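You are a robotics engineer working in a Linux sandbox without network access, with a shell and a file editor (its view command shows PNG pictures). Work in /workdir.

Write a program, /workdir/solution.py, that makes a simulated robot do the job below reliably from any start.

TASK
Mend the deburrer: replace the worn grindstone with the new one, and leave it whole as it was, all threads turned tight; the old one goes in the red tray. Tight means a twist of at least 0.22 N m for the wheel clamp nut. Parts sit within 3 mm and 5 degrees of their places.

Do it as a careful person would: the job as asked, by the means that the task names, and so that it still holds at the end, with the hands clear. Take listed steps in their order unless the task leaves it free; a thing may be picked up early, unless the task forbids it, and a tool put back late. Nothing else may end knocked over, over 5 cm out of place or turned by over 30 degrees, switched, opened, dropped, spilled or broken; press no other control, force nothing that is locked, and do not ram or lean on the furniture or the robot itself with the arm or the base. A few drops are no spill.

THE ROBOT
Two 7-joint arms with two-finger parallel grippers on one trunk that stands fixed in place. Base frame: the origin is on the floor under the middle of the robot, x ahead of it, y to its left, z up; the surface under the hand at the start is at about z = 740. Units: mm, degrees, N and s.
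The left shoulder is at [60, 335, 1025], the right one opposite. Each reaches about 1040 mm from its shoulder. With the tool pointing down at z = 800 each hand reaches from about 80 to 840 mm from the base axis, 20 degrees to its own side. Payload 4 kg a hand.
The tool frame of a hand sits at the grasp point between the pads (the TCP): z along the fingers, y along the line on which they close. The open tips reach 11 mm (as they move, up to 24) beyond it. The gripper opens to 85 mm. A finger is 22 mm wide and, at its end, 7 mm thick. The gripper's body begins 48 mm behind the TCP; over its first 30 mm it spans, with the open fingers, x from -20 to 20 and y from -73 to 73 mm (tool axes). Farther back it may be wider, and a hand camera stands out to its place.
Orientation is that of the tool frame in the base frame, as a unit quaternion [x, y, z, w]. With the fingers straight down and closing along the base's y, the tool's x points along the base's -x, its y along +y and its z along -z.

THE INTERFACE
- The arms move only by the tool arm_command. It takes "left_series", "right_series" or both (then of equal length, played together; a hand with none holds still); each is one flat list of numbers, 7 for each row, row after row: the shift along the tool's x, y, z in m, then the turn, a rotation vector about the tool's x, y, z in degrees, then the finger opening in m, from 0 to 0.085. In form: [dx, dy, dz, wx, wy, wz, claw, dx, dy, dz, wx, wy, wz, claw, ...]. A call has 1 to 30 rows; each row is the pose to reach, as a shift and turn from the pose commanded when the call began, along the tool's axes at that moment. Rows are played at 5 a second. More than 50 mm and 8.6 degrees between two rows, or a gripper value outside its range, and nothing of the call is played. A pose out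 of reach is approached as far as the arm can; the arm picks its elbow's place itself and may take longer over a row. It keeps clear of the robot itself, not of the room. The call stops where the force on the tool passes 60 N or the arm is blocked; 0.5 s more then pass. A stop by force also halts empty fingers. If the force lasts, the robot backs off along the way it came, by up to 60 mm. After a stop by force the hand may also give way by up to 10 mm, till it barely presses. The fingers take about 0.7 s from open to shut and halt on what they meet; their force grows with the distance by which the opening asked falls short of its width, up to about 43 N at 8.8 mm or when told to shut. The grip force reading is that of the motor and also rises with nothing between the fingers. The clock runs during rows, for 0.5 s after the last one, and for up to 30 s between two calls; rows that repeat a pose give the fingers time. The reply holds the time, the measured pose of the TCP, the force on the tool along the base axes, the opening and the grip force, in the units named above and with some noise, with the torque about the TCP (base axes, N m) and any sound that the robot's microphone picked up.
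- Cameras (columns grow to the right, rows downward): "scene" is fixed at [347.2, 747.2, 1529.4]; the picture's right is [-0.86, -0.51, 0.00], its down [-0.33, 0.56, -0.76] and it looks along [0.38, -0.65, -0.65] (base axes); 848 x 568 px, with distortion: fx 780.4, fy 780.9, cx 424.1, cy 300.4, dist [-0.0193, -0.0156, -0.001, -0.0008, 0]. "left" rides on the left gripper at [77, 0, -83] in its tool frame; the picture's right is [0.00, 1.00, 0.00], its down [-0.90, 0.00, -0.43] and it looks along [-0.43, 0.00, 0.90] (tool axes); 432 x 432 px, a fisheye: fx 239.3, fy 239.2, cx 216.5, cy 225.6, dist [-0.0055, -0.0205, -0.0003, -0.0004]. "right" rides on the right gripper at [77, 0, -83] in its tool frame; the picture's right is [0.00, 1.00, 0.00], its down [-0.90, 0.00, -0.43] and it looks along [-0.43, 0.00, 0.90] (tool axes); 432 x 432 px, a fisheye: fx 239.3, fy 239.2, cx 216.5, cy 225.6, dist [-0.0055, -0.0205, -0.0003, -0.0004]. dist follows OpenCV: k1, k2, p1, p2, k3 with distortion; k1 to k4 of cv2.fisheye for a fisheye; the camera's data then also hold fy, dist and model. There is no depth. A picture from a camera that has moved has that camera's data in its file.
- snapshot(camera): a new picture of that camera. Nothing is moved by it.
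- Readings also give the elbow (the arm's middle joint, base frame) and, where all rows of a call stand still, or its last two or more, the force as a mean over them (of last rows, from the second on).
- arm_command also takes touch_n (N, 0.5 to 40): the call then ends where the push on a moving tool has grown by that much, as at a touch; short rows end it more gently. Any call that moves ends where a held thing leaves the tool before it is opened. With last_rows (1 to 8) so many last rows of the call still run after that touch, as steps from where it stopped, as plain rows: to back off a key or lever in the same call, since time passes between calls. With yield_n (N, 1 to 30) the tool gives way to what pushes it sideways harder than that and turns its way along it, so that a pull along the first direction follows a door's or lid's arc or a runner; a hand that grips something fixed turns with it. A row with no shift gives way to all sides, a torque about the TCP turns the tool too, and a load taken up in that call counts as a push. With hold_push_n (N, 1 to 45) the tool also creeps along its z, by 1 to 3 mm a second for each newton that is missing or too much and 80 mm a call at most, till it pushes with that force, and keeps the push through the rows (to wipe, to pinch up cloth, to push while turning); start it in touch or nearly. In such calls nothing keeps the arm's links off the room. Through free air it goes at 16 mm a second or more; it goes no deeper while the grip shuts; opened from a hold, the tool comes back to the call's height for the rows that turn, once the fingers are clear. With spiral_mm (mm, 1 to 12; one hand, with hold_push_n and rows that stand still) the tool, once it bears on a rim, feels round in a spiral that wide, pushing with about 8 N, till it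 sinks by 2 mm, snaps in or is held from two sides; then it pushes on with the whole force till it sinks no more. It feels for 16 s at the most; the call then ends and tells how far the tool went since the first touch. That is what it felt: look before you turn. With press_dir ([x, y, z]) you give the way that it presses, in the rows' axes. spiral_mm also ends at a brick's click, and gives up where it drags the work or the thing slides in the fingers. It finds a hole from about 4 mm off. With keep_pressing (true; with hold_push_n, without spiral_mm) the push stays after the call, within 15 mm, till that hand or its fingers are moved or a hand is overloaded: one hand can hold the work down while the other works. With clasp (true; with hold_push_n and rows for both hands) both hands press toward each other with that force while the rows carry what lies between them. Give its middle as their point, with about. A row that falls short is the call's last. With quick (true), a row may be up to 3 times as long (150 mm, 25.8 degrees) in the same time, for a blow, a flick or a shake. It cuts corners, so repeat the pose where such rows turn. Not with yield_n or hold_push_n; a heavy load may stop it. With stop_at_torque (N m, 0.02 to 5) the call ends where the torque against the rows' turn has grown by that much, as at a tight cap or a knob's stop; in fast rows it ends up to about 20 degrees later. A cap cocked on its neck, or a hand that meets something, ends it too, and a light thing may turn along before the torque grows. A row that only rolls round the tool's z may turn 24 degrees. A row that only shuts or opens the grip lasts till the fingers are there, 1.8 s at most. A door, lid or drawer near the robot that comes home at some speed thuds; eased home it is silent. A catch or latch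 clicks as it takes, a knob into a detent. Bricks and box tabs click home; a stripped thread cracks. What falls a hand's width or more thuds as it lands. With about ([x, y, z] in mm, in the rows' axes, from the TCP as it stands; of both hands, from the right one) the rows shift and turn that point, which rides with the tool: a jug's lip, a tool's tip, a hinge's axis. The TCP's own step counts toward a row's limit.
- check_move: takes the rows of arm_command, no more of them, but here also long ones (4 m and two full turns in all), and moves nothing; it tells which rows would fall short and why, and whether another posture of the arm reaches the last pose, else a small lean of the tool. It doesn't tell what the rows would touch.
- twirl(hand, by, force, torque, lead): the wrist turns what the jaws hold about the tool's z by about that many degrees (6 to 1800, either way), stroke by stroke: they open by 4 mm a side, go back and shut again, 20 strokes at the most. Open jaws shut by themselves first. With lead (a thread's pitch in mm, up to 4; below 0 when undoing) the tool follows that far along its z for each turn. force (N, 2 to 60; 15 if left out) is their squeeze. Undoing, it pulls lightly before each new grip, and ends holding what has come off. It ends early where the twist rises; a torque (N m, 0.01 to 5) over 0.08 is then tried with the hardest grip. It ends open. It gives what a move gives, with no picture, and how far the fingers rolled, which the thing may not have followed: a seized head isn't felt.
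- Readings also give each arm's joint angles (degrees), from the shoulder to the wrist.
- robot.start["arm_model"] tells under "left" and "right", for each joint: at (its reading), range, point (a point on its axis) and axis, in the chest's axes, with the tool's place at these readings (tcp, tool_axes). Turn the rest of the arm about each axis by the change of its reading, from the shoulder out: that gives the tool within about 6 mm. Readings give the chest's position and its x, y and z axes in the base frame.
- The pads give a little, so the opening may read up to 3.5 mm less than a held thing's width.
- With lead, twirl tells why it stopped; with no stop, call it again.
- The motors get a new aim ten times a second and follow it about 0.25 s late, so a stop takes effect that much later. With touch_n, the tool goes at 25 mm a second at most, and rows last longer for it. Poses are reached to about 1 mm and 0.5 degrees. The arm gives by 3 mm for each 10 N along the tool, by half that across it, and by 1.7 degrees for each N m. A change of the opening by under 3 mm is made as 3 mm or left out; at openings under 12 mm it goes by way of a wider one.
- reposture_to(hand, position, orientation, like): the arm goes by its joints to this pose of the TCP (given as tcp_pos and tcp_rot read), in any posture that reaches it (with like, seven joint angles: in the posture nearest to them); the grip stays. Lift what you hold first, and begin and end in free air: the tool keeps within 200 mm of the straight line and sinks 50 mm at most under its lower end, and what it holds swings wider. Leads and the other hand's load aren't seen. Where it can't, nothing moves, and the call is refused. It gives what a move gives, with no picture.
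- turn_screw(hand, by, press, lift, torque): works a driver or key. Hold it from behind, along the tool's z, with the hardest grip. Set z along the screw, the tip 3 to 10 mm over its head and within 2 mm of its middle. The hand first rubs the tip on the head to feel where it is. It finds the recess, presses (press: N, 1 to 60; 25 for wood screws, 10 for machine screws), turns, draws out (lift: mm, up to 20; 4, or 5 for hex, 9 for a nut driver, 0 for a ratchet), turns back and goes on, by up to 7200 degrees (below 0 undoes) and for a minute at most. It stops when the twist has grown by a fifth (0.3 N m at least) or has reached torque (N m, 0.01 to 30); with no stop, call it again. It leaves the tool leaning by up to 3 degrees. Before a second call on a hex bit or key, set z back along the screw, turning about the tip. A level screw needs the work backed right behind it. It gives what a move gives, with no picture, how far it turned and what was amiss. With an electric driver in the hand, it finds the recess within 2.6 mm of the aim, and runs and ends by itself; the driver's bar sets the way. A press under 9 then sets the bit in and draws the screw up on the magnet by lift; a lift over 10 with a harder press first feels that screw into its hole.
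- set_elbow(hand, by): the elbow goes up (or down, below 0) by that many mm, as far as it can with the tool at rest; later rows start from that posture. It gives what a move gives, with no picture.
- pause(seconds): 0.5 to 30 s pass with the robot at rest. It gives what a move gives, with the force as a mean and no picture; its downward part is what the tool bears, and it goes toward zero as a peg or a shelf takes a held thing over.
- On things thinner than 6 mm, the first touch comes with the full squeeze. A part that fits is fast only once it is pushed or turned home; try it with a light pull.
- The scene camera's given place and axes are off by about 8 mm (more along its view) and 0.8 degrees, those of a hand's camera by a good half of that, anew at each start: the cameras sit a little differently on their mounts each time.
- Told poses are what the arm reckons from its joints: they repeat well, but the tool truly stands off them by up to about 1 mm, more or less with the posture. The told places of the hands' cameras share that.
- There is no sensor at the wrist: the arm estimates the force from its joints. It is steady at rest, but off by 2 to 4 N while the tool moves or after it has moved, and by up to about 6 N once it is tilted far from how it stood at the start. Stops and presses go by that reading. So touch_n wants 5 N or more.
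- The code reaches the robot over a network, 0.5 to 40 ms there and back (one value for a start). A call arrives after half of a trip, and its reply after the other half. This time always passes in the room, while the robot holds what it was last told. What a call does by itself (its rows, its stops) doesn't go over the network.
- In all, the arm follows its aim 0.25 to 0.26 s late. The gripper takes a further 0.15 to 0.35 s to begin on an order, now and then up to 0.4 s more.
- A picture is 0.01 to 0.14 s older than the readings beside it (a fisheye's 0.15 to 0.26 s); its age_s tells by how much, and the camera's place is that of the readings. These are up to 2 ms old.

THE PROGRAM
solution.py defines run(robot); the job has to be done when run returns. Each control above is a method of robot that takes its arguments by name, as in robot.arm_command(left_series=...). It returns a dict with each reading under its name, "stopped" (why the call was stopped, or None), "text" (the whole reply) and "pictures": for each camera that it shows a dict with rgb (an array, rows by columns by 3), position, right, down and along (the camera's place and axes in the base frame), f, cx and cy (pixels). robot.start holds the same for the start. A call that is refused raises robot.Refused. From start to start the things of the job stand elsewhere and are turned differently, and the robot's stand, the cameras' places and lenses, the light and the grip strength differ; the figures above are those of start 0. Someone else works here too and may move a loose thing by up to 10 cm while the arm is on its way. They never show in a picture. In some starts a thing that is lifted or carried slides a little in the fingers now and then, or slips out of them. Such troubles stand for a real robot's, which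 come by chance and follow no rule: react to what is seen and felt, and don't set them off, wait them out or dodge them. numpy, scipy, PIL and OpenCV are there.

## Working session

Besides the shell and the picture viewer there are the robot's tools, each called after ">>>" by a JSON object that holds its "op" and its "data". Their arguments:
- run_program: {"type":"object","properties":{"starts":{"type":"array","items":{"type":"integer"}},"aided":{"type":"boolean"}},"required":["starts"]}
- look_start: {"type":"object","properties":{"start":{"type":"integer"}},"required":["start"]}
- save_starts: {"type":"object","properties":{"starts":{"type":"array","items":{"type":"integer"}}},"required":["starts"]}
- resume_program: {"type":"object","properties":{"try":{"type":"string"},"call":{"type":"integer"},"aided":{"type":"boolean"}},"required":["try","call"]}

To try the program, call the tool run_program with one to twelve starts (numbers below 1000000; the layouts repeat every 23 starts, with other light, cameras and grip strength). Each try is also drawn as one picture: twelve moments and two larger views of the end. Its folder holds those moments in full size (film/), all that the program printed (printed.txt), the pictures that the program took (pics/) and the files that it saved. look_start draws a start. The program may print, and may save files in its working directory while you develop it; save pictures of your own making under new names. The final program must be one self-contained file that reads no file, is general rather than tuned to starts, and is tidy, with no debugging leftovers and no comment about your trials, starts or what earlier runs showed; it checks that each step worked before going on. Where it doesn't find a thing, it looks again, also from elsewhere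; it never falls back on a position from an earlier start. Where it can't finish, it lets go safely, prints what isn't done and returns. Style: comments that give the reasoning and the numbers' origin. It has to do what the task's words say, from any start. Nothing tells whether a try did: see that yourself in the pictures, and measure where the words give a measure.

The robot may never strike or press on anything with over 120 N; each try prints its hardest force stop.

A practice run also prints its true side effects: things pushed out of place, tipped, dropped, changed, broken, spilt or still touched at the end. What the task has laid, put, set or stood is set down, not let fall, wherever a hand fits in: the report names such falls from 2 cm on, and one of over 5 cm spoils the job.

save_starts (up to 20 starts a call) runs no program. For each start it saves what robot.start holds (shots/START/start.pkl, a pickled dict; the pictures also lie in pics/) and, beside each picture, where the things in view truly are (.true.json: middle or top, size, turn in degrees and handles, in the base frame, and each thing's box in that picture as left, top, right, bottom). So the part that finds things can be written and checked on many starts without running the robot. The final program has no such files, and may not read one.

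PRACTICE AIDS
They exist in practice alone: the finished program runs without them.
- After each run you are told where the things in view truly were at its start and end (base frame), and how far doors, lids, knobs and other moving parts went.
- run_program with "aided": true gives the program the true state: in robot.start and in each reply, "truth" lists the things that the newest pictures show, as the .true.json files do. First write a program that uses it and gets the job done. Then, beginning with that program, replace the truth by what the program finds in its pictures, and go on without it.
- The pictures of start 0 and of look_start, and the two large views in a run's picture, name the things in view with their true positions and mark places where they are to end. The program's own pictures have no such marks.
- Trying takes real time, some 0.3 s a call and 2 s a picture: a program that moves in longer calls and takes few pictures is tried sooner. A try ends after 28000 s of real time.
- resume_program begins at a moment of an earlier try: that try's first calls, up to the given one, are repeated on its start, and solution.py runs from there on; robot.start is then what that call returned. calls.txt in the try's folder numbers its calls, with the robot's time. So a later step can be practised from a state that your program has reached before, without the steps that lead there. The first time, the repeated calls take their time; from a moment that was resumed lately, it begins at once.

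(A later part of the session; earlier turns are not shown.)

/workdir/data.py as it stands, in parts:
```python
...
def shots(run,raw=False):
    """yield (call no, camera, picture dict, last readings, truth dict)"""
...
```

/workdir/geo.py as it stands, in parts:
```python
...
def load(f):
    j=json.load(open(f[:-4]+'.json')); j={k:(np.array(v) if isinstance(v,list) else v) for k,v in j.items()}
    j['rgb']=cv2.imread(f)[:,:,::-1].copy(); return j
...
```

View /tmp/d.png

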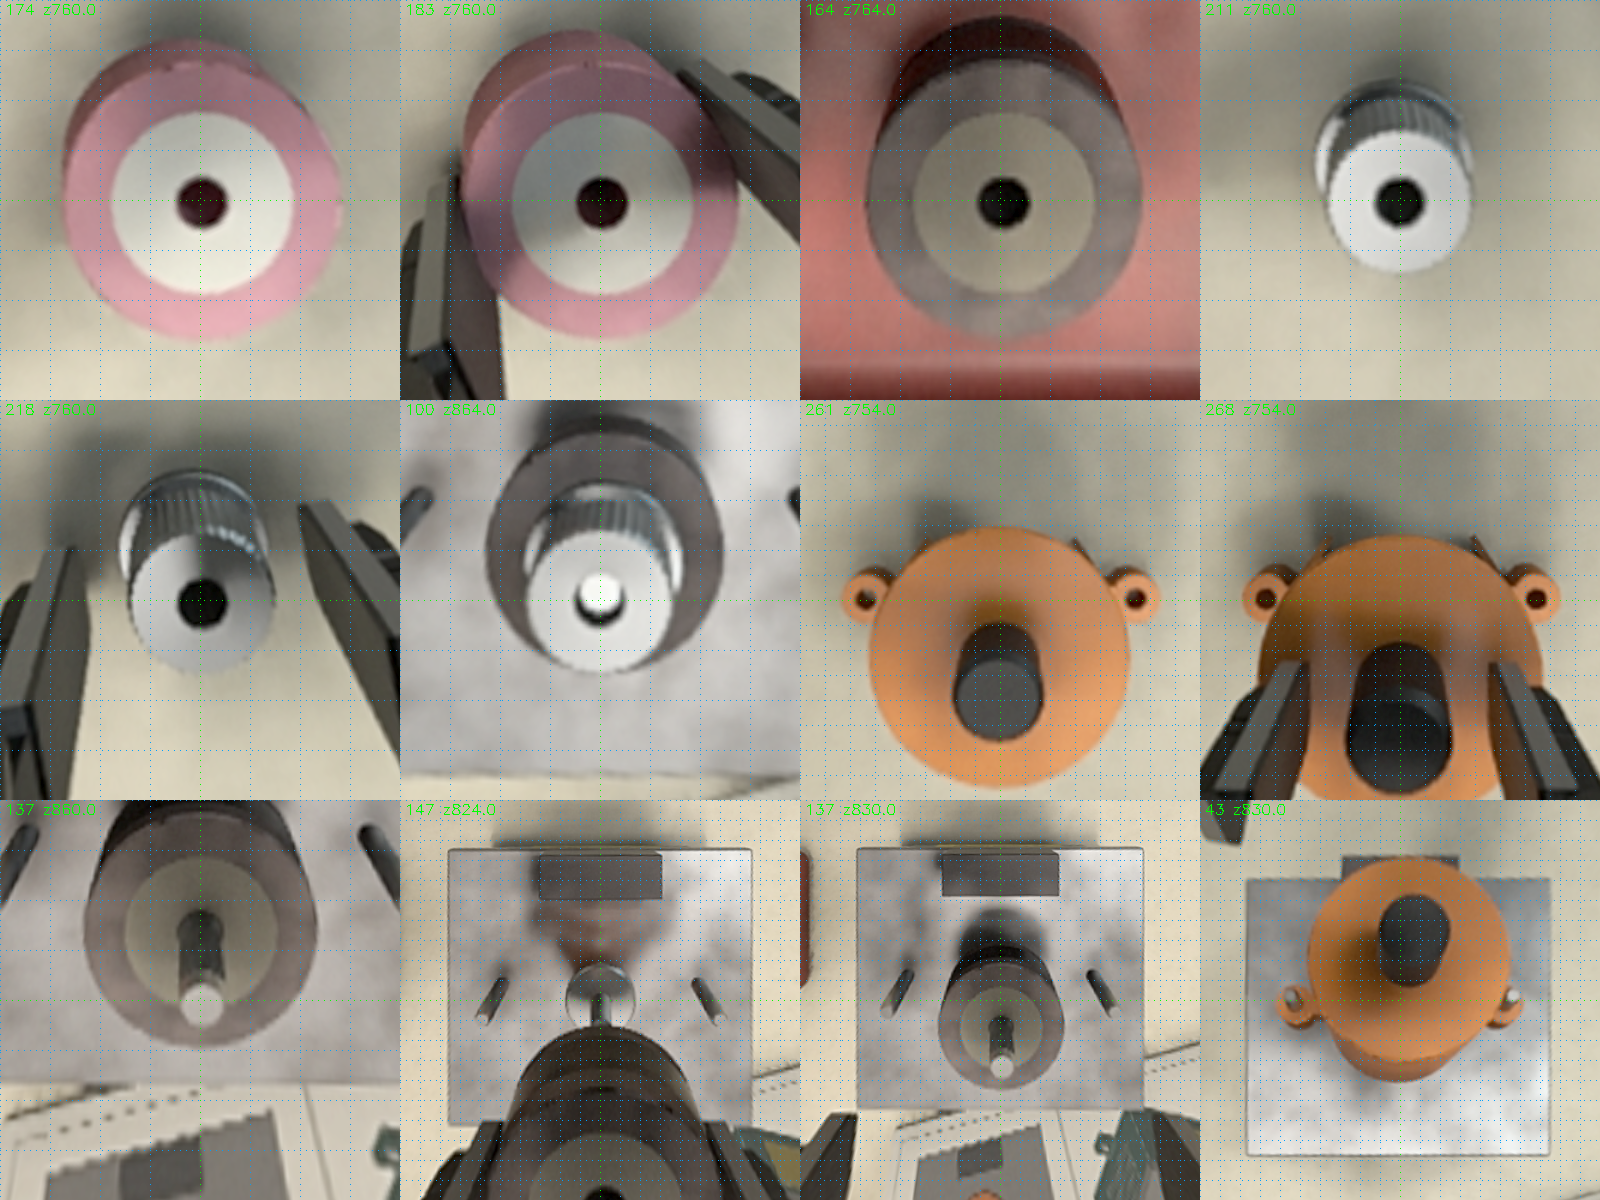

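```bash
cd /workdir
cat > p1_vision.py <<'E'
import cv2
import numpy as np
from scipy.spatial.transform import Rotation

# ---------------------------------------------------------------- poses
# A pose is (x, y, z, tilt about x, tilt about y, yaw) in mm and degrees. A part's frame
# has its origin in the middle of its foot. A hand's frame is its tool frame turned over,
# so that z points up the wrist and a hand with its fingers down has no tilt.

FLIP = np.diag([-1.0, 1.0, -1.0, 1.0])
inv = np.linalg.inv


def pose_at(xy, z, yaw=0.0):
    return np.array([xy[0], xy[1], z, 0.0, 0.0, yaw])


def raised(pose, by):
    return pose + [0, 0, by, 0, 0, 0]


def matrix(pose):
    result = np.eye(4)
    tilt = cv2.Rodrigues(np.radians([pose[3], pose[4], 0.0]))[0]
    result[:3, :3] = tilt @ cv2.Rodrigues(np.radians([0.0, 0.0, pose[5]]))[0]
    result[:3, 3] = pose[:3]
    return result


def pose_of(frame, near_yaw=0.0):
    x, y, z = frame[:3, 2]
    tilt = np.degrees(np.arctan2(np.hypot(x, y), z)) * heading(np.degrees(np.arctan2(x, -y)))
    level = matrix([0, 0, 0, *tilt, 0]).T @ frame
    yaw = np.degrees(np.arctan2(level[1, 0], level[0, 0]))
    return np.r_[frame[:3, 3], tilt, near_yaw + wrap(yaw - near_yaw)]


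def apply(frame, points):
    return points @ frame[:3, :3].T + frame[:3, 3]


def heading(degrees):
    return np.stack([np.cos(np.radians(degrees)), np.sin(np.radians(degrees))], -1)


def wrap(degrees):
    return (degrees + 180) % 360 - 180


def apart(a, b):
    return np.hypot(a[0] - b[0], a[1] - b[1])


def tilt_of(pose):
    return np.hypot(pose[3], pose[4])


# ---------------------------------------------------------------- the parts' shapes
# Sizes in mm, measured on the parts in calibrated pictures. An edge is a row of points,
# each with its outward normal and with how the colour (R, G, B) inside differs from outside.

ANY, DARK, PALE = (0, 0, 0), (-0.58, -0.58, -0.58), (0.58, 0.58, 0.58)
ORANGE, STEEL = (0.71, 0, -0.71), (-0.58, -0.58, 0.3)


def circle(radius, z, inside, count, y=0.0):
    out = heading(np.arange(count) * 360 / count + 7)
    return np.c_[radius * out + [0, y], np.full(count, z), out, np.zeros(count), np.tile(inside, (count, 1))]


def line(begin, end, z, inside, count):
    """A straight edge, with the inside on its left."""
    way = np.subtract(end, begin) / apart(begin, end)
    return np.c_[np.linspace(begin, end, count), np.tile([z, way[1], -way[0], 0, *inside], (count, 1))]


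class Part:
    def __init__(self, name, edges, drums, width=0.0, grip=0.0):
        self.name = name
        self.edges = np.vstack(edges)
        self.drums = drums      # its body as upright cylinders: (y, radius, bottom, top)
        self.width = width      # where the fingers take it
        self.grip = grip        # height of the TCP over its foot when they do
        self.pose = None

    def hides(self, points, eye):
        """Which points lie behind this part's body, seen from the eye."""
        local = inv(matrix(self.pose))
        points, eye = apply(local, points), apply(local, eye)
        ray = eye - points
        hidden = np.zeros(len(points), bool)
        for y, radius, bottom, top in self.drums:
            ends = np.clip((np.array([[bottom + 0.3], [top - 0.3]]) - points[:, 2]) / (ray[:, 2] + 1e-9), 0, 1)
            first, last = np.sort(ends, 0)
            start = points[:, :2] - [0, y]
            nearest = np.clip(-(start * ray[:, :2]).sum(1) / (ray[:, :2] ** 2).sum(1), first, last)
            hidden |= (last > first) & (np.hypot(*(start + nearest[:, None] * ray[:, :2]).T) < radius - 0.4)
        return hidden


def make_stone(name, label):
    rings = [circle(27.8, 20, ANY, 28), circle(18.2, 20, label, 20), circle(5.1, 20, DARK, 14), circle(28, 0, ANY, 20)]
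    return Part(name, rings, [(0, 28, 0, 20)], width=56, grip=26)


def make_nut():
    rings = [circle(14.3, 20, ANY, 24), circle(5.0, 20, DARK, 16), circle(18, 0, ANY, 16)]
    return Part("nut", rings, [(0, 14.6, 0, 20), (0, 18, 0, 3)], width=30, grip=29)


def make_hood():
    rings = [circle(38.8, 64.8, ORANGE, 48), circle(11.9, 85.7, DARK, 16)]
    for y in (-53.6, 53.6):
        rings += [circle(10.1, 14.4, ORANGE, 16, y), circle(4.0, 14.4, DARK, 8, y)]
    drums = [(0, 39, 0, 64.8), (0, 12, 64.8, 85.7), (-53.6, 10, 0, 14.4), (53.6, 10, 0, 14.4)]
    return Part("hood", rings, drums, width=24, grip=92)


def make_machine():
    """Its frame lies on the top plate under the spindle, with x away from the tool rest."""
    plate = [line((-70, -84.8), (75, -84.8), 0, STEEL, 20), line((79.9, -80), (79.9, 80), 0, STEEL, 20),
             line((75, 84.8), (-70, 84.8), 0, STEEL, 20), line((-74.9, 80), (-74.9, 40), 0, STEEL, 8),
             line((-74.9, -40), (-74.9, -80), 0, STEEL, 8)]
    rest = [line((-52, -26), (-52, 26), 18, DARK, 10)]
    return Part("machine", plate + rest, [(0, 5, 0, 50), (0, 17, 0, 14)])


# ---------------------------------------------------------------- seeing

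def finger_reach(opening):
    """How far the fingertips stand beyond the TCP: they swing out as they close."""
    return np.interp(opening, [0, 28, 55, 70, 85], [24, 23.5, 20, 16.5, 11])


class View:
    """One picture of a hand's fisheye camera, with the pose that the hand had."""

    def __init__(self, picture, hand_pose, opening, mount):
        self.lens = picture
        self.hand, self.opening = matrix(hand_pose), opening
        self.mount = mount
        self.image = cv2.GaussianBlur(picture["rgb"].astype(np.float32), (0, 0), 0.7)

    @property
    def eye(self):
        return (self.hand @ self.mount)[:3, 3]

    def project(self, points):
        x, y, z = apply(inv(self.hand @ self.mount), points).T
        across = np.hypot(x, y) + 1e-9
        angle = np.minimum(np.arctan2(across, z), 1.3)
        scale = angle * np.polyval([*self.lens["dist"][::-1], 1], angle ** 2) / across
        return np.c_[self.lens["cx"] + self.lens["f"] * scale * x, self.lens["cy"] + self.lens["fy"] * scale * y]

    def shows(self, points):
        """Which points are inside the picture's circle and not behind the gripper."""
        off_centre = np.abs(self.project(points) - len(self.image) / 2) / len(self.image)
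        shown = (off_centre.max(1) < 0.49) & (np.hypot(*off_centre.T) < 0.55)
        eye = self.mount[:3, 3]
        ray = apply(inv(self.hand), points) - eye
        for face in (-12, 0, 12):
            share = (face - eye[0]) / np.maximum(ray[:, 0], 1e-3)
            _, y, z = (eye + share[:, None] * ray).T
            up, out = z + finger_reach(self.opening), np.abs(y) - self.opening / 2
            finger = (up > -2) & (out > -1) & (out < 11 + np.maximum(0.25 * up, 2.0 * (up - 28)))
            shown &= ~((share < 1) & (finger | (z > 36)))
        return shown

    def sample(self, pixels, how=cv2.INTER_LINEAR):
        return cv2.remap(self.image, pixels.astype(np.float32), None, how)

    def flatten(self, centre, z, cells, step):
        """The level plane at height z as a map: its points, their log colours, and which are shown.

        In log colours an edge is as strong in shade as in light."""
        offsets = np.arange(-cells, cells + 1) * step
        grid = np.stack(np.meshgrid(centre[0] + offsets, centre[1] + offsets, [z], indexing="ij"), -1)[:, :, 0]
        points, shape = grid.reshape(-1, 3), grid.shape[:2]
        colours = np.log(self.sample(self.project(points).reshape(*shape, 2)) + 8)
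        return grid, colours, self.shows(points).reshape(shape)

    def find_edges(self, part, reach, others):
        """For each edge point that should be in sight, the strongest edge within reach pixels across it."""
        frame = matrix(part.pose)
        points = apply(frame, part.edges[:, :3])
        sighted = self.shows(points)
        for body in (part, *others):
            sighted &= ~body.hides(points, self.eye)
        index = np.flatnonzero(sighted)
        if not len(index):
            return index, np.zeros((0, 2)), np.zeros((0, 2)), 0
        points, out = points[index], part.edges[index, 3:6] @ frame[:3, :3].T
        pixels = self.project(points)
        along = self.project(points + 0.2 * np.cross(frame[:3, 2], out)) - pixels
        normal = along[:, ::-1] * [1, -1] / (np.hypot(*along.T)[:, None] + 1e-9)
        normal *= np.sign(((self.project(points + 0.2 * out) - pixels) * normal).sum(1))[:, None]
        steps = np.arange(-reach - 1, reach + 1.01, 0.5)
        profile = self.sample(pixels[:, None] + steps[:, None] * normal[:, None], cv2.INTER_CUBIC)
        drop = (profile[:, :-2] - profile[:, 2:]) / (profile.mean(1, keepdims=True) + 8)
        inside = part.edges[index, None, 6:]
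        strength = np.where(inside.any(2), (drop * inside).sum(2), np.linalg.norm(drop, axis=2))
        before, here, after = strength[:, :-2], strength[:, 1:-1], strength[:, 2:]
        peaks = (here >= before) & (here > after) & (here > 0.025)
        best = np.argmax(peaks * here / (1 + (steps[2:-2] / reach) ** 2), 1)
        before, here, after, found = (a[np.arange(len(best)), best] for a in (before, here, after, peaks))
        offset = steps[2:-2][best] + 0.25 * (before - after) / np.minimum(before - 2 * here + after, -1e-6)
        return index[found], (pixels + offset[:, None] * normal)[found], normal[found], len(index)


def seek(view, part, pose, span, step=1.5):
    """Slides the part's edges over a square round the pose; returns the poses tried and their scores.

    A score of 1 means a clear edge of the right way and colour at each point in sight."""
    part.pose, kept = pose, part.pose
    frame = matrix(pose)
    edges = part.edges[~part.hides(apply(frame, part.edges[:, :3]), pose[:3] + [0, 0, 400.0])]
    part.pose = kept
    inner = int(span / step)
    margin = int(np.hypot(*edges[:, :2].T).max() / step) + 2
    size = 2 * inner + 1
    total, count = np.zeros((2, size, size), np.float32)
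    for z in np.unique(edges[edges[:, 2] > 0, 2]):
        _, colours, shown = view.flatten(pose, pose[2] + z, inner + margin, step)
        slope_x, slope_y = np.gradient(cv2.GaussianBlur(colours, (0, 0), 0.8), axis=(0, 1))
        norm = shown / ((slope_x ** 2 + slope_y ** 2).sum(2) + 0.03 ** 2)
        for edge in edges[edges[:, 2] == z]:
            i, j = margin + np.round(frame[:2, :2] @ edge[:2] / step).astype(int)
            window = np.s_[i:i + size, j:j + size]
            nx, ny = (frame[:2, :2] @ edge[3:5]).astype(np.float32)
            across = -nx * slope_x[window] - ny * slope_y[window]
            along = ny * slope_x[window] - nx * slope_y[window]
            power = (across ** 2).sum(2)
            if edge[6:].any():
                power *= np.sign(across @ edge[6:].astype(np.float32))
            total += (power - (along ** 2).sum(2)) * norm[window]
            count += shown[window]
    offsets = np.arange(-inner, inner + 1) * step
    poses = np.tile(pose, (size, size, 1))
    poses[..., :2] += np.stack(np.meshgrid(offsets, offsets, indexing="ij"), -1)
    return poses, total / np.maximum(count, 0.7 * count.max() + 1)


def fit(views, parts, slack, others=(), reaches=(4, 2.5, 1.5), mount_slack=np.zeros(6)):
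    """Moves the parts as one, and if asked the camera's mount, till their edges lie on those in the views.

    The slacks are how far each of the six numbers may be off; 0 keeps one fixed.
    Returns the share of the edge points in sight that found an edge within a pixel."""
    slack = np.r_[slack, mount_slack]
    free = np.eye(12)[slack > 0] * slack
    poses, mount = [part.pose for part in parts], views[0].mount

    def shift(change):
        change = change @ free
        for part, pose in zip(parts, poses):
            part.pose = pose + change[:6]
        for view in views:
            view.mount = mount @ matrix(change[6:])

    def misfit(change):
        shift(change)
        return np.concatenate([((view.project(apply(matrix(part.pose), part.edges[index, :3])) - pixels) * normal).sum(1)
                               for view, part, (index, pixels, normal, _) in matches])

    change = np.zeros(len(free))
    for reach in reaches:
        matches = [(view, part, view.find_edges(part, reach, [p for p in (*parts, *others) if p is not part]))
                   for view in views for part in parts]
        error = misfit(change)
        slopes = np.array([(misfit(change + nudge) - error) / 1e-3 for nudge in 1e-3 * np.eye(len(free))]).T
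        step = np.zeros(len(free))
        # Reweighting lets stray edges (shadows, glints) drop out. An edge is good to about 0.4 pixels.
        for spread in np.geomspace(reach, max(0.4, reach / 4), 6):
            weights = 1 / (1 + ((error + slopes @ step) / spread) ** 2) / 0.4 ** 2
            step = -np.linalg.solve(slopes.T * weights @ slopes + np.eye(len(free)), slopes.T * weights @ error + change)
        change = change + step
        error = misfit(change)
    return (np.abs(error) < 1).sum() / max(sum(match[3] for _, _, match in matches), 30)
E
cat > vt.py <<'E'
from p1_vision import *
import pickle, data, time
def hand_pose(rep, side):
    T=np.eye(4); T[:3,:3]=Rotation.from_quat(rep[side+'_tcp_rot']).as_matrix(); T[:3,3]=rep[side+'_tcp_pos']
    return pose_of(T@FLIP)
def mount0(st, side):
    p=st['pictures'][side]; C=np.eye(4); C[:3,:3]=np.array([p['right'],p['down'],p['along']]).T; C[:3,3]=p['position']
    return inv(matrix(hand_pose(st,side)))@C
def views(run):
    st,sh=data.shots(run,raw=True); M={s:mount0(st,s) for s in('left','right')}
    return st,[(n,c,View(p,hand_pose(last,c),last[c+'_width'],M[c]),last,T) for n,c,p,last,T in sh if c!='scene']
def draw(view,parts,others=(),scale=2):
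    im=cv2.resize((255*(view.lens['rgb']/255)**.7).astype(np.uint8)[:,:,::-1],None,fx=scale,fy=scale,interpolation=cv2.INTER_CUBIC)
    for part in parts:
        P=apply(matrix(part.pose),part.edges[:,:3]); ok=view.shows(P)
        for b in (*parts,*others): ok&=~b.hides(P,view.eye)
        for q in view.project(P)[ok]: cv2.circle(im,tuple(np.round((q+.5)*scale-.5).astype(int)),1,(0,255,0),-1)
    return im
def sheet(ims,cols,f='/tmp/a.png'):
    ims=list(ims)
    while len(ims)%cols: ims.append(ims[0]*0)
    cv2.imwrite(f,np.vstack([np.hstack(ims[i:i+cols]) for i in range(0,len(ims),cols)]))
E
cat > /tmp/t.py <<'E'
import sys; sys.path.insert(0,'/workdir')
from vt import *
np.set_printoptions(precision=2,suppress=True,linewidth=200)
cal={}
for run in ['006_start1','006_start2','006_start3','006_start6','006_start9','006_start13','007_start24','007_start25','007_start26','007_start29','007_start32','007_start36']:
    st,V=views(run)
    for side in('left','right'):
        v=[s for s in V[:14] if s[1]==side]; t=np.array(v[0][4]['wheel hood']['centre'][:2]); vs=[s[2] for s in v]
        hood,mach=make_hood(),make_machine(); t0=time.time()
        P,S=seek(vs[1],hood,pose_at(t+[20,-15],810),60); k=np.unravel_index(S.argmax(),S.shape)
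        hood.pose=P[k].copy(); mach.pose=P[k].copy(); m0=vs[0].mount; e0=P[k][:2]-t
        q=fit(vs,[hood,mach],[20,20,0,0,0,5],reaches=(14,10,6,3,2,1.5),mount_slack=np.array([5,5,5,.5,.5,.5]))
        print(run,side,e0,round(S.max(),2),hood.pose[:2]-t,hood.pose[5].round(2),pose_of(inv(m0)@vs[0].mount),round(q,2),round(time.time()-t0,2))
        cal[run,side]=(hood.pose,vs[0].mount)
pickle.dump(cal,open('cal1.pkl','wb'))
E
python3 /tmp/t.py
```

```text
006_start1 left [2. 3.] 0.52 [-0.23 -0.19] 0.12 [-4.68 -1.57 -6.29  0.15  0.22 -0.15] 0.77 0.15
006_start1 right [-2.5  0. ] 0.6 [0.14 0.11] 0.27 [ 1.06  1.74  2.2  -0.03 -0.2   0.35] 0.8 0.15
006_start2 left [-1.  -1.5] 0.53 [-0.23 -0.2 ] -0.03 [ 0.53 -1.26 -2.88  0.02  0.44  0.2 ] 0.77 0.14
006_start2 right [-4.  0.] 0.59 [-0.98  0.6 ] 0.0 [-1.31  0.22  2.4  -0.47  0.15  0.4 ] 0.78 0.15
006_start3 left [-1.  -1.5] 0.62 [-0.48 -0.26] 0.25 [-0.28  1.98  0.69  0.42  0.49 -0.45] 0.78 0.15
006_start3 right [0.5 3. ] 0.49 [-0.02  0.11] 0.04 [-0.57 -2.29  4.25 -0.21 -0.48  0.47] 0.76 0.15
006_start6 left [ 0.5 -1.5] 0.48 [-0.13 -0.21] 0.08 [ 0.95 -2.86  4.32 -0.38  0.11  0.13] 0.79 0.15
006_start6 right [-5.5 -3. ] 0.54 [0.3  0.21] 0.04 [ 2.84  4.31  3.47  0.22  0.19 -0.47] 0.79 0.15
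006_start9 left [-1.  -1.5] 0.47 [1.06 0.21] -0.64 [1.16 0.46 5.68 0.1  0.07 0.92] 0.76 0.15
006_start9 right [-2.5 -9. ] 0.57 [-0.03 -0.23] -0.08 [ 8.97 -0.47 -0.65 -0.52  0.03  0.49] 0.8 0.15
006_start13 left [3.5 3. ] 0.51 [ 0.14 -0.07] 0.11 [-2.82 -1.63 -4.37  0.24 -0.09  0.21] 0.76 0.15
006_start13 right [-2.5  3. ] 0.56 [-0.02  0.06] 0.2 [-2.76 -0.25  3.65 -0.52 -0.12 -0.21] 0.78 0.15
007_start24 left [ 0.5 -3. ] 0.55 [-0.07 -0.54] 0.17 [ 0.77  0.8   3.94  0.52  0.28 -0.23] 0.79 0.14
007_start24 right [-7. -3.] 0.53 [ 0.19 -0.25] -0.27 [-0.27  5.23  4.68  0.1   0.62  0.28] 0.8 0.15
007_start25 left [ 0.5 -3. ] 0.51 [-0.61 -0.02] -0.42 [ 2.59 -3.12  1.65 -0.56 -0.12  0.5 ] 0.77 0.15
007_start25 right [-2.5 -9. ] 0.57 [0.05 0.08] -0.12 [ 7.62 -0.91 -0.95 -0.58  0.52  0.28] 0.76 0.14
007_start26 left [-8.5 -4.5] 0.49 [ 0.08 -0.02] 0.19 [ 3.04  5.37  8.46 -0.43  0.48  0.19] 0.8 0.15
007_start26 right [-1.  3.] 0.42 [-0.05  0.22] 0.02 [-3.42  1.06  7.93  0.24  0.07  0.09] 0.77 0.15
007_start29 left [2.  1.5] 0.26 [ 0.51 -0.24] 0.41 [-0.86 -1.68 12.26 -0.26 -0.26 -0.15] 0.77 0.14
007_start29 right [-2.5  0. ] 0.43 [0.64 0.32] 0.29 [-0.16  1.8  -6.63 -0.09  0.2  -0.28] 0.78 0.14
007_start32 left [3.5 3. ] 0.54 [-0.97 -1.04] -0.28 [-5.13 -3.48 -1.46  0.02  0.28 -0.32] 0.78 0.15
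007_start32 right [-2.5  0. ] 0.57 [ 0.48 -0.33] -0.12 [-1.17  1.34  2.65 -0.16  0.21  0.24] 0.8 0.15
007_start36 left [-5.5 -1.5] 0.43 [-0.82  0.4 ] 0.27 [ 0.38  2.81 -7.98 -0.17  0.04 -0.15] 0.77 0.15
007_start36 right [ 0.5 -1.5] 0.58 [-0.03  0.01] 0.11 [ 0.03 -2.38 -1.4  -0.4   0.48 -0.31] 0.78 0.15
```

```bash
cd /workdir; cat > /tmp/t.py <<'E'
import sys; sys.path.insert(0,'/workdir')
from vt import *
np.set_printoptions(precision=2,suppress=True,linewidth=200)
cal=pickle.load(open('cal1.pkl','rb')); rng=np.random.default_rng(0)
mk={'grindstone':lambda:make_stone('new',(0,.85,.5)),'worn grindstone':lambda:make_stone('worn',(.6,.75,0)),'wheel clamp nut':make_nut,'wheel hood':make_hood}
R={}; bad=[]
for run in ['007_start24','007_start25','007_start26','007_start29','007_start32','007_start36']:
    st,V=views(run)
    for n,c,v,last,T in V[14:]:
        hp,v.mount=cal[run,c]; m=np.array([s[4]['wheel hood']['centre'] for s in V[:3] if 'wheel hood' in s[4]][0]); off=hp[:2]-m[:2]
        for name,t in T.items():
            if name not in mk or t['tilt']>2: continue
            part=mk[name](); tp=pose_at(np.array(t['centre'][:2])+off,t['foot_top_z'][0],(t['yaw']+90) if 'hood' in name else 0)
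            d=apart(tp,v.hand[:3,3])
            if d>30 or v.hand[2,3]<tp[2]: continue
            held=last[c+'_finger_force']>15 and abs(v.hand[2,3]-tp[2]-part.grip)<8
            if last[c+'_finger_force']>15 and not held: continue
            if any(o!=name and o in mk and apart(T[o]['centre'],tp)<20 and T[o]['foot_top_z'][1]>t['foot_top_z'][1] for o in T): continue
            g=tp.copy(); g[:2]+=rng.uniform(-1,1,2)*(3 if held else 40)
            P,S=seek(v,part,g,10 if held else 120); k=np.unravel_index(S.argmax(),S.shape)
            second=0 if held else S[np.hypot(*(P[...,:2]-tp[:2]).transpose(2,0,1))>10].max()
            part.pose=P[k].copy(); q=fit([v],[part],[3,3,0,0,0,3*('hood' in name)]); e=part.pose-tp
            part.pose=tp+np.r_[rng.uniform(-1,1,3)*1.5,rng.uniform(-1,1,2)*2,0]; q2=fit([v],[part],[5,5,5,8,8,3*('hood' in name)],reaches=(6,4,2.5,1.5)); e2=part.pose-tp
            key=(name,'held' if held else ('near' if v.hand[2,3]-tp[2]-part.grip<20 else 'far')+(' machine' if apart(tp,m)<10 else ' bench'))
            R.setdefault(key,[]).append(np.r_[S.max(),second,q,e[:2],e[5],q2,e2[:5]])
            if apart(e,[0,0])>2 or q<.5 or abs(e2[2])>3 or tilt_of(e2)>4: print(run,n,key,R[key][-1]); bad.append(draw(v,[part],scale=2)[250:700,200:650])
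for k in sorted(R):
    a=np.array(R[k]); print(k,len(a),'score',np.percentile(a[:,0],[0,50]),'2nd',a[:,1].max().round(2),'q',np.percentile(a[:,2],[0,50]),'rms',np.sqrt((a[:,3:6]**2).mean(0)),'free mean',a[:,7:].mean(0),'sd',a[:,7:].std(0))
if bad: sheet(bad[:16],4)
E
python3 /tmp/t.py
```

```text
007_start24 87 ('wheel clamp nut', 'far machine') [  0.9    0.9    0.31 -35.31 125.13   0.     0.85   1.38  -0.46  -1.34  -1.19  -0.51]
007_start24 107 ('wheel clamp nut', 'far machine') [  0.84   0.84   0.38  26.97 138.16   0.     0.78  -1.12  -0.56   2.98  -3.27   5.9 ]
007_start24 110 ('wheel clamp nut', 'far machine') [ 0.79  0.38  0.71 -0.61 -0.35  0.    0.76 -2.71 -1.6  -0.24 -4.05  6.36]
007_start24 123 ('wheel clamp nut', 'far machine') [ 0.75  0.41  0.86 -0.31 -0.33  0.    0.86 -2.32 -1.55 -0.31 -2.97  4.79]
007_start24 126 ('wheel clamp nut', 'far machine') [ 0.83  0.38  0.71 -0.39 -0.37  0.    0.86 -1.82 -1.34  1.89 -4.78  7.01]
007_start24 132 ('wheel clamp nut', 'near machine') [ 0.72  0.32  0.83 -0.84 -0.3   0.    0.85 -3.66 -2.04 -3.17 -0.39  1.73]
007_start24 141 ('wheel clamp nut', 'far machine') [ 0.85  0.44  0.82 -0.52 -0.28  0.    0.92 -2.84 -2.21 -2.79 -3.3   3.48]
007_start24 144 ('wheel clamp nut', 'far machine') [ 0.83  0.38  0.65 -0.21 -0.07  0.    0.84 -1.96 -1.45  1.55 -5.32  6.55]
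007_start24 159 ('worn grindstone', 'far machine') [ 0.45  0.19  0.79 -0.44 -0.46  0.    0.64 -0.99 -0.52  1.9  -2.8   7.14]
007_start24 162 ('wheel clamp nut', 'far bench') [ 0.83  0.82  0.88 -0.48  0.03  0.    0.79 -3.45 -1.8  -2.69 -2.53  4.5 ]
007_start24 166 ('wheel clamp nut', 'near bench') [  0.87   0.87   0.33  49.57 114.56   0.     0.96  -0.91  -0.39  -0.85  -0.39  -0.21]
007_start24 181 ('worn grindstone', 'near machine') [  0.35   0.35   0.26 -33.88 116.25   0.     0.64   0.88  -0.78  -0.43   0.19  -0.66]
007_start24 184 ('worn grindstone', 'held') [  0.08   0.     0.39 -10.01  -1.98   0.     0.6    1.09   0.22  -0.6    0.15  -0.94]
007_start24 209 ('grindstone', 'far bench') [ 0.92  0.26  0.97  1.15  0.58  0.    1.    5.39  2.27 -6.42  3.66 -7.97]
007_start24 261 ('wheel clamp nut', 'far bench') [ 0.75  0.38  0.88  0.39  0.23  0.    0.98  3.69  1.25 -5.19  0.72 -3.17]
007_start24 264 ('wheel clamp nut', 'far bench') [ 0.81  0.41  0.92  0.28  0.23  0.    0.96  4.16  1.61 -4.78  3.14 -3.06]
007_start24 277 ('wheel clamp nut', 'held') [ 0.6   0.    0.84  0.71  0.25  0.    0.88  6.35  1.02 -4.77  0.75 -3.95]
007_start24 282 ('wheel clamp nut', 'far bench') [ 0.83  0.43  0.88  0.32  0.06  0.    0.92  4.47  0.87 -5.47  1.34 -3.86]
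007_start24 285 ('wheel clamp nut', 'far bench') [ 0.79  0.37  0.9   0.49  0.25  0.    0.98  4.95  0.82 -5.45  0.87 -3.74]
007_start24 292 ('wheel clamp nut', 'held') [ 0.66  0.    0.91  0.53 -0.24  0.    0.84  6.05  0.38 -4.65  1.22 -4.42]
007_start24 295 ('wheel clamp nut', 'held') [ 0.63  0.    0.84  0.53 -0.35  0.    0.86  6.76  0.52 -4.52  1.1  -5.91]
007_start24 300 ('wheel clamp nut', 'far bench') [ 0.86  0.41  0.9   0.51 -0.37  0.    0.94  2.55 -0.07 -3.06  0.42 -1.14]
007_start25 84 ('wheel clamp nut', 'far machine') [  0.62   0.62   0.43 114.93   3.57   0.     0.79   1.71  -0.28  -1.74  -0.97  -0.43]
007_start25 87 ('wheel clamp nut', 'far machine') [   0.88    0.88    0.27 -126.      7.43    0.      0.79    0.97   -0.26   -1.19   -1.11   -0.45]
007_start25 93 ('wheel clamp nut', 'near machine') [ 0.56  0.55  0.83  0.7   0.03  0.    0.77  0.92 -0.6   0.56 -2.69 -3.89]
007_start25 113 ('wheel clamp nut', 'far bench') [ 0.91  0.27  0.94  0.1   0.19  0.    0.94  1.9   0.14 -3.33 -0.69 -0.42]
007_start25 126 ('worn grindstone', 'near machine') [ 0.23  0.18  0.46 -2.48 -2.01  0.    0.69  0.9  -0.04 -0.78 -0.23 -0.69]
007_start25 129 ('worn grindstone', 'held') [ 0.18  0.    0.59 -8.64 -2.25  0.    0.61  1.55  0.1  -1.5   0.81 -1.26]
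007_start25 152 ('grindstone', 'far bench') [  0.92   0.26   0.97   1.12   0.03   0.     0.91   6.48   0.98  -5.54   2.67 -10.14]
007_start25 159 ('grindstone', 'far bench') [ 0.91  0.17  0.99  0.42  0.05  0.    0.91  5.73  0.35 -6.22  1.17 -9.49]
007_start25 197 ('wheel clamp nut', 'far bench') [  0.95   0.2    0.94  -0.25  -0.07   0.     0.94   3.73  -4.74  -6.48 -11.9   -4.55]
007_start25 200 ('wheel clamp nut', 'far bench') [ 0.93  0.33  0.94 -0.    0.09  0.    0.96  1.75 -0.45 -3.03  0.04 -0.38]
007_start26 87 ('wheel clamp nut', 'far machine') [ 0.66  0.66  0.35 97.52 -3.24  0.    0.88  0.72 -0.55 -0.96 -1.    0.64]
007_start26 91 ('wheel clamp nut', 'near machine') [ 0.65  0.48  0.88  0.81 -0.19  0.    0.83  3.35 -0.02 -1.19  0.13 -6.15]
007_start26 100 ('wheel clamp nut', 'held') [ 0.68  0.    0.71 -1.68  0.39  0.    0.74 -4.18  0.84 -1.73  0.68  4.38]
007_start26 129 ('worn grindstone', 'held') [ 0.65  0.    0.96  1.95 -0.17  0.    0.46 -1.95  0.14  1.86  5.16 -3.86]
007_start26 151 ('grindstone', 'far bench') [ 0.91  0.23  0.97  0.34  0.17  0.    1.    3.71  1.99 -6.01  3.76 -6.38]
007_start26 187 ('wheel clamp nut', 'far bench') [ 0.94  0.25  0.98  0.32 -0.    0.    0.98  2.92  0.06 -5.55 -0.68 -2.22]
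007_start26 215 ('wheel clamp nut', 'held') [ 0.68  0.    0.93  0.52  0.18  0.    0.87  5.18  0.48 -4.18 -0.29 -3.97]
007_start29 84 ('wheel clamp nut', 'far machine') [  0.85   0.85   0.41 -76.27 149.03   0.     0.78   1.99  -0.71  -1.69  -1.17  -2.49]
007_start29 90 ('wheel clamp nut', 'near machine') [ 0.71  0.33  0.81  0.99 -0.29  0.    0.79  2.34 -1.37 -0.91 -3.32 -3.78]
007_start29 102 ('wheel clamp nut', 'far machine') [ 0.7   0.45  0.81 -0.68 -0.29  0.    0.92 -2.97 -0.22 -1.51  1.18  4.15]
007_start29 105 ('wheel clamp nut', 'far machine') [ 0.77  0.4   0.79 -0.91 -0.51  0.    0.85 -2.59 -1.11 -0.16 -1.81  4.61]
007_start29 110 ('wheel clamp nut', 'near machine') [ 0.53  0.42  0.83 -1.26 -0.07  0.    0.71 -2.89 -1.4   0.12 -4.64  5.89]
007_start29 114 ('wheel clamp nut', 'held') [ 0.49  0.    0.67 -0.43 -0.55  0.    0.79 -4.   -0.34 -2.44  2.63  4.28]
007_start29 119 ('wheel clamp nut', 'far machine') [ 0.73  0.51  0.75 -0.61 -0.63  0.    0.9  -2.94 -1.08 -1.1  -0.85  5.33]
007_start29 122 ('wheel clamp nut', 'far machine') [  0.7    0.7    0.55  -5.94 144.15   0.     0.83  -3.51  -0.36  -1.74   1.17   4.94]
007_start29 127 ('wheel clamp nut', 'near machine') [ 0.53  0.38  0.83 -1.09 -0.44  0.    0.73 -3.57 -1.51 -0.52 -3.25  6.73]
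007_start29 181 ('worn grindstone', 'near machine') [   0.27    0.27    0.36  -40.73 -116.74    0.      0.71    0.5    -0.06   -0.97    0.49   -0.4 ]
007_start29 184 ('worn grindstone', 'held') [ 0.24  0.    0.37 -8.73 -3.03  0.    0.66  1.33 -0.44 -1.9  -0.92 -1.35]
007_start29 209 ('grindstone', 'far bench') [ 0.92  0.27  0.96  0.98  0.33  0.    0.99  5.27  1.88 -5.51  3.61 -8.55]
007_start32 104 ('wheel clamp nut', 'held') [ 0.71  0.    0.8   1.07  0.08  0.    0.96  6.56  1.59 -4.4   1.76 -5.54]
007_start32 118 ('worn grindstone', 'far machine') [  0.62   0.62   0.42  30.48 105.24   0.     0.77   0.72   0.06  -0.54   0.06   0.03]
007_start32 122 ('worn grindstone', 'near machine') [   0.32    0.32    0.41  -42.79 -106.23    0.      0.6     1.1    -0.04   -0.88    0.33   -0.86]
007_start32 125 ('worn grindstone', 'held') [ 0.13  0.    0.61 -6.84 -4.28  0.    0.59  1.7   0.33 -1.35 -0.1  -1.39]
007_start32 150 ('grindstone', 'far bench') [  0.96   0.26   0.97   1.46   0.25   0.     0.97   8.36   1.85  -7.59   3.   -12.41]
007_start32 157 ('grindstone', 'near bench') [ 0.83  0.2   0.93  2.23 -0.    0.    0.93  2.51  0.03 -0.36 -0.39  0.59]
007_start32 160 ('grindstone', 'held') [ 0.84  0.    0.97  2.18  0.21  0.    0.97  2.67  0.4  -0.53  0.06  0.53]
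007_start32 163 ('grindstone', 'held') [0.79 0.   0.94 2.82 0.22 0.   0.94 2.57 0.19 0.13 0.13 0.3 ]
007_start32 169 ('grindstone', 'held') [ 0.82  0.    0.94  1.73  0.35  0.    0.42 -7.01 -2.44  4.53  3.01  1.37]
007_start32 175 ('grindstone', 'held') [0.8  0.   0.96 2.84 0.37 0.   0.99 2.6  0.4  0.12 0.34 0.37]
007_start32 179 ('grindstone', 'near machine') [ 0.48  0.46  0.83  2.34  0.1   0.    0.75  3.81  0.57 -0.86  0.48 -1.95]
007_start32 188 ('wheel clamp nut', 'far bench') [ 0.97  0.18  0.98 -0.32  0.21  0.    0.98  0.26  0.36 -4.27  1.07  1.36]
007_start32 219 ('wheel clamp nut', 'held') [ 0.6   0.    0.98  0.83 -0.17  0.    0.72  3.47 -0.09 -0.55  0.45 -6.97]
007_start32 222 ('wheel clamp nut', 'near machine') [ 0.62  0.38  0.88 -1.11  0.02  0.    0.9   1.05 -1.41  1.99 -3.75 -1.51]
007_start36 108 ('wheel clamp nut', 'far machine') [  0.88   0.88   0.31 -49.74  83.76   0.     0.84   2.46   0.19  -2.66   0.37  -1.61]
007_start36 111 ('wheel clamp nut', 'far machine') [  0.89   0.89   0.29 -54.4   80.78   0.     0.82   1.02  -0.31  -1.34  -1.34   0.33]
007_start36 118 ('wheel clamp nut', 'near machine') [  0.56   0.56   0.33 -58.55  66.62   0.     0.81   2.51   0.78  -1.84   1.49  -0.9 ]
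007_start36 131 ('wheel clamp nut', 'held') [ 0.66  0.    0.86  0.28  0.02  0.    0.88  5.94  1.97 -4.88  0.78 -5.25]
007_start36 138 ('wheel clamp nut', 'far bench') [ 0.88  0.53  0.96  1.   -0.1   0.    0.96  4.02  1.11 -4.53  0.81 -2.44]
007_start36 142 ('worn grindstone', 'far machine') [  0.56   0.56   0.3  -48.67  93.     0.     0.77   0.92   0.05  -0.46   0.82  -1.09]
007_start36 145 ('worn grindstone', 'far machine') [  0.5    0.5    0.25 -51.1   93.21   0.     0.76   0.76   0.36  -0.71   0.07  -0.34]
007_start36 152 ('worn grindstone', 'near machine') [   0.29    0.29    0.5   -45.04 -110.08    0.      0.68    0.63    0.07   -0.9    -0.03   -0.99]
007_start36 155 ('worn grindstone', 'held') [ 0.13  0.    0.54 -9.62 -3.38  0.    0.62  0.73 -0.45 -0.92 -0.65 -1.18]
007_start36 318 ('grindstone', 'far bench') [ 0.91  0.19  0.97 -0.34 -0.7   0.    0.99 -0.89 -5.21 -7.55 -7.75  1.23]
007_start36 358 ('wheel clamp nut', 'far bench') [  0.97   0.16   0.96   0.55  -0.73   0.     0.94   4.52  -5.67  -4.56 -13.55  -7.74]
007_start36 384 ('wheel clamp nut', 'held') [ 0.5   0.    0.89 -0.33 -0.26  0.    0.76  0.7   0.08 -0.14  1.36 -4.29]
007_start36 387 ('wheel clamp nut', 'held') [ 0.63  0.    0.89  0.73  0.03  0.    0.77  0.79  1.71  1.03  5.06 -3.25]
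007_start36 436 ('wheel clamp nut', 'far machine') [  0.69   0.69   0.45 -33.23 -85.05   0.     0.88   2.47  -0.28  -4.13  -0.73  -1.46]
('grindstone', 'far bench') 13 score [0.84 0.91] 2nd 0.27 q [0.86 0.96] rms [0.99 0.42 0.  ] free mean [ 3.21  0.38 -3.7   0.86 -4.11] sd [2.7  1.85 2.98 2.89 4.85]
('grindstone', 'far machine') 8 score [0.69 0.75] 2nd 0.73 q [0.79 0.91] rms [0.8  0.36 0.  ] free mean [ 0.9  -0.07 -0.44 -0.3   0.03] sd [0.43 0.55 0.47 0.54 0.25]
('grindstone', 'held') 30 score [0.69 0.76] 2nd 0.0 q [0.73 0.86] rms [1.19 0.53 0.  ] free mean [ 0.85  0.06 -0.35  0.25  0.58] sd [1.61 0.81 0.97 0.6  0.35]
('grindstone', 'near bench') 6 score [0.83 0.83] 2nd 0.21 q [0.77 0.87] rms [1.22 0.49 0.  ] free mean [ 1.29  0.11 -0.45  0.12  0.54] sd [0.65 0.55 0.15 0.39 0.42]
('grindstone', 'near machine') 6 score [0.48 0.5 ] 2nd 0.46 q [0.76 0.79] rms [1.13 0.4  0.  ] free mean [ 1.45  0.19 -0.48 -0.11 -0.63] sd [1.15 0.59 0.25 0.45 0.99]
('wheel clamp nut', 'far bench') 21 score [0.75 0.88] 2nd 0.82 q [0.88 0.94] rms [0.5  0.28 0.  ] free mean [ 2.24 -0.22 -3.58 -0.83 -1.2 ] sd [1.88 1.77 1.58 4.01 2.53]
('wheel clamp nut', 'far machine') 23 score [0.51 0.75] 2nd 0.9 q [0.27 0.71] rms [47.99 65.47  0.  ] free mean [-0.21 -0.71 -1.04 -1.53  1.93] sd [2.08 0.58 1.5  1.66 3.13]
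('wheel clamp nut', 'held') 49 score [0.45 0.63] 2nd 0.0 q [0.67 0.91] rms [0.84 0.37 0.  ] free mean [ 1.36  0.29 -1.11  0.5  -0.63] sd [2.27 0.7  1.51 1.4  2.43]
('wheel clamp nut', 'near bench') 13 score [0.69 0.75] 2nd 0.87 q [0.33 0.9 ] rms [13.76 31.78  0.  ] free mean [ 0.84  0.29 -0.78  0.22  0.09] sd [1.25 0.54 0.95 0.83 1.37]
('wheel clamp nut', 'near machine') 27 score [0.53 0.66] 2nd 0.7 q [0.33 0.88] rms [11.3  12.82  0.  ] free mean [-0.45 -0.23 -0.93 -0.45  0.04] sd [2.23 0.9  1.17 1.58 2.6 ]
('wheel hood', 'far bench') 21 score [0.6  0.64] 2nd 0.2 q [0.77 0.81] rms [0.59 0.34 0.39] free mean [-0.45 -0.04  0.4  -0.03 -0.25] sd [0.44 0.35 0.3  0.08 0.16]
('wheel hood', 'far machine') 16 score [0.54 0.58] 2nd 0.14 q [0.7  0.75] rms [0.27 0.22 0.27] free mean [-0.05 -0.1   0.36 -0.09 -0.41] sd [0.33 0.24 0.18 0.08 0.22]
('wheel hood', 'held') 53 score [0.37 0.49] 2nd 0.0 q [0.6  0.73] rms [0.44 0.35 0.3 ] free mean [-0.14  0.09 -0.05 -0.09 -0.13] sd [0.36 0.34 0.36 0.15 0.28]
('wheel hood', 'near bench') 13 score [0.54 0.56] 2nd 0.16 q [0.72 0.77] rms [0.56 0.33 0.34] free mean [-0.26  0.02 -0.17  0.07 -0.15] sd [0.31 0.33 0.2  0.45 0.28]
('wheel hood', 'near machine') 11 score [0.47 0.49] 2nd 0.1 q [0.64 0.66] rms [0.29 0.23 0.3 ] free mean [ 0.11  0.04  0.04 -0.11 -0.4 ] sd [0.39 0.22 0.4  0.1  0.47]
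('worn grindstone', 'far bench') 40 score [0.62 0.74] 2nd 0.38 q [0.81 0.93] rms [0.77 0.54 0.  ] free mean [ 1.17  0.48 -0.97 -0.05 -0.01] sd [0.33 0.24 0.55 0.39 0.29]
('worn grindstone', 'far machine') 14 score [0.42 0.53] 2nd 0.62 q [0.25 0.79] rms [20.55 45.05  0.  ] free mean [ 0.59 -0.17 -0.53  0.08  0.49] sd [0.63 0.33 0.79 1.02 1.94]
('worn grindstone', 'held') 27 score [0.08 0.52] 2nd 0.0 q [0.37 0.77] rms [3.93 1.38 0.  ] free mean [ 1.23  0.15 -0.67  0.21 -0.43] sd [0.76 0.37 0.72 1.11 0.93]
('worn grindstone', 'near bench') 5 score [0.66 0.79] 2nd 0.3 q [0.76 0.86] rms [0.82 0.29 0.  ] free mean [ 1.12  0.11 -0.49 -0.12 -0.18] sd [0.54 0.29 0.33 0.25 0.36]
('worn grindstone', 'near machine') 6 score [0.23 0.31] 2nd 0.37 q [0.26 0.44] rms [33.35 91.79  0.  ] free mean [ 0.84 -0.11 -0.65  0.07 -0.71] sd [0.21 0.31 0.37 0.3  0.18]
```

```bash
cd /workdir; cat > /tmp/t2.py <<'E'
import sys; sys.path.insert(0,'/workdir')
from vt import *
from scipy.optimize import least_squares
np.set_printoptions(precision=2,suppress=True,linewidth=200)
cal=pickle.load(open('cal1.pkl','rb'))
spec={'grindstone':([(27.8,20),(18.2,20),(5.1,20),(28,0)],[ANY,(0,.85,.5),DARK,ANY],[(0,28,0,20)]),
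 'worn grindstone':([(27.8,20),(18.2,20),(5.1,20),(28,0)],[ANY,(.6,.75,0),DARK,ANY],[(0,28,0,20)]),
 'wheel clamp nut':([(14.3,20),(5,20),(18,0)],[ANY,DARK,DARK],[(0,14.6,0,20),(0,18,0,3)])}
inst={k:{} for k in spec}
for run in ['007_start24','007_start25','007_start26','007_start29','007_start32','007_start36']:
    st,V=views(run)
    for n,c,v,last,T in V[14:]:
        hp,v.mount=cal[run,c]; m=np.array([s[4]['wheel hood']['centre'] for s in V[:3] if 'wheel hood' in s[4]][0]); off=hp[:2]-m[:2]
        for name,t in T.items():
            if name not in spec or t['tilt']>0 or t['foot_top_z'][0] not in(740,744,824,844): continue
            if apart(t['centre'],v.hand[:3,3])>120 or v.hand[2,3]<t['centre'][2] or v.hand[2,3]>t['centre'][2]+170: continue
            if any(o!=name and apart(T[o]['centre'],t['centre'])<20 and T[o]['foot_top_z'][1]>t['foot_top_z'][1] and 'tray' not in o for o in T): continue
            if last[c+'_finger_force']>15 and v.hand[2,3]-t['centre'][2]>25: continue
            inst[name].setdefault((run,c,tuple(t['centre'])),[]).append((v,pose_at(np.array(t['centre'][:2])+off,t['foot_top_z'][0])))
for name,(dims,cols,drums) in spec.items():
    g=np.array(dims,float); I=[i for i in inst[name].values() if len(i)>=2]; xy=np.array([i[0][1][:2] for i in I]); N=32
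    def part(g): return Part(name,[circle(r,z,c,N) for (r,z),c in zip(g,cols)],drums)
    for it in range(5):
        p=part(g); M=[]
        for k,i in enumerate(I):
            p.pose=i[0][1].copy(); p.pose[:2]=xy[k]; M.append([v.find_edges(p,2.5 if it<2 else 1.5,[]) for v,_ in i])
        def res(x,ring=False):
            e=part(x[:g.size].reshape(-1,2)).edges; out=[]
            for k,i in enumerate(I):
                for (v,ps),(idx,px,nr,_) in zip(i,M[k]):
                    r=((v.project(e[idx,:3]+np.r_[x[g.size+2*k:g.size+2*k+2],ps[2]])-px)*nr).sum(1); out.append(idx//N if ring else r)
            return np.concatenate(out)
        f=least_squares(res,np.r_[g.ravel(),xy.ravel()],loss='cauchy',f_scale=.4,max_nfev=8); g=f.x[:g.size].reshape(-1,2); xy=f.x[g.size:].reshape(-1,2)
    r=res(f.x); k=res(f.x,True)
    print(name,len(I),sum(map(len,I)),g.tolist().__repr__()[:0],g.ravel(),[(int((k==j).sum()),np.median(abs(r[k==j])).round(2)) for j in range(len(g))],(xy-np.array([i[0][1][:2] for i in I])).mean(0))
ims=[]
for i in list(inst['wheel clamp nut'].values()):
    for v,ps in i:
        if v.hand[2,3]-ps[2]<35:
            q=v.project(ps[None,:3]+[0,0,12])[0].astype(int); ims.append(cv2.resize((255*(v.lens['rgb']/255)**.6).astype(np.uint8)[q[1]-55:q[1]+55,q[0]-55:q[0]+55,::-1],(330,330),interpolation=cv2.INTER_CUBIC))
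sheet(ims[:15],5)
E
python3 /tmp/t2.py
```

```text
grindstone 14 55  [28.   19.42 18.05 20.3   5.24 20.22 28.    1.07] [(1126, np.float64(0.29)), (1078, np.float64(0.19)), (943, np.float64(0.29)), (588, np.float64(0.26))] [0.7  0.04]
worn grindstone 14 75  [27.86 19.75 17.98 20.63  5.22 20.44 27.95  1.53] [(2338, np.float64(0.31)), (2141, np.float64(0.23)), (1964, np.float64(0.26)), (1024, np.float64(0.25))] [ 0.19 -0.03]
wheel clamp nut 10 47  [13.95 21.01  5.1  20.9  19.47  5.2 ] [(1476, np.float64(0.31)), (1369, np.float64(0.25)), (781, np.float64(0.6))] [-0.2  -0.01]
```

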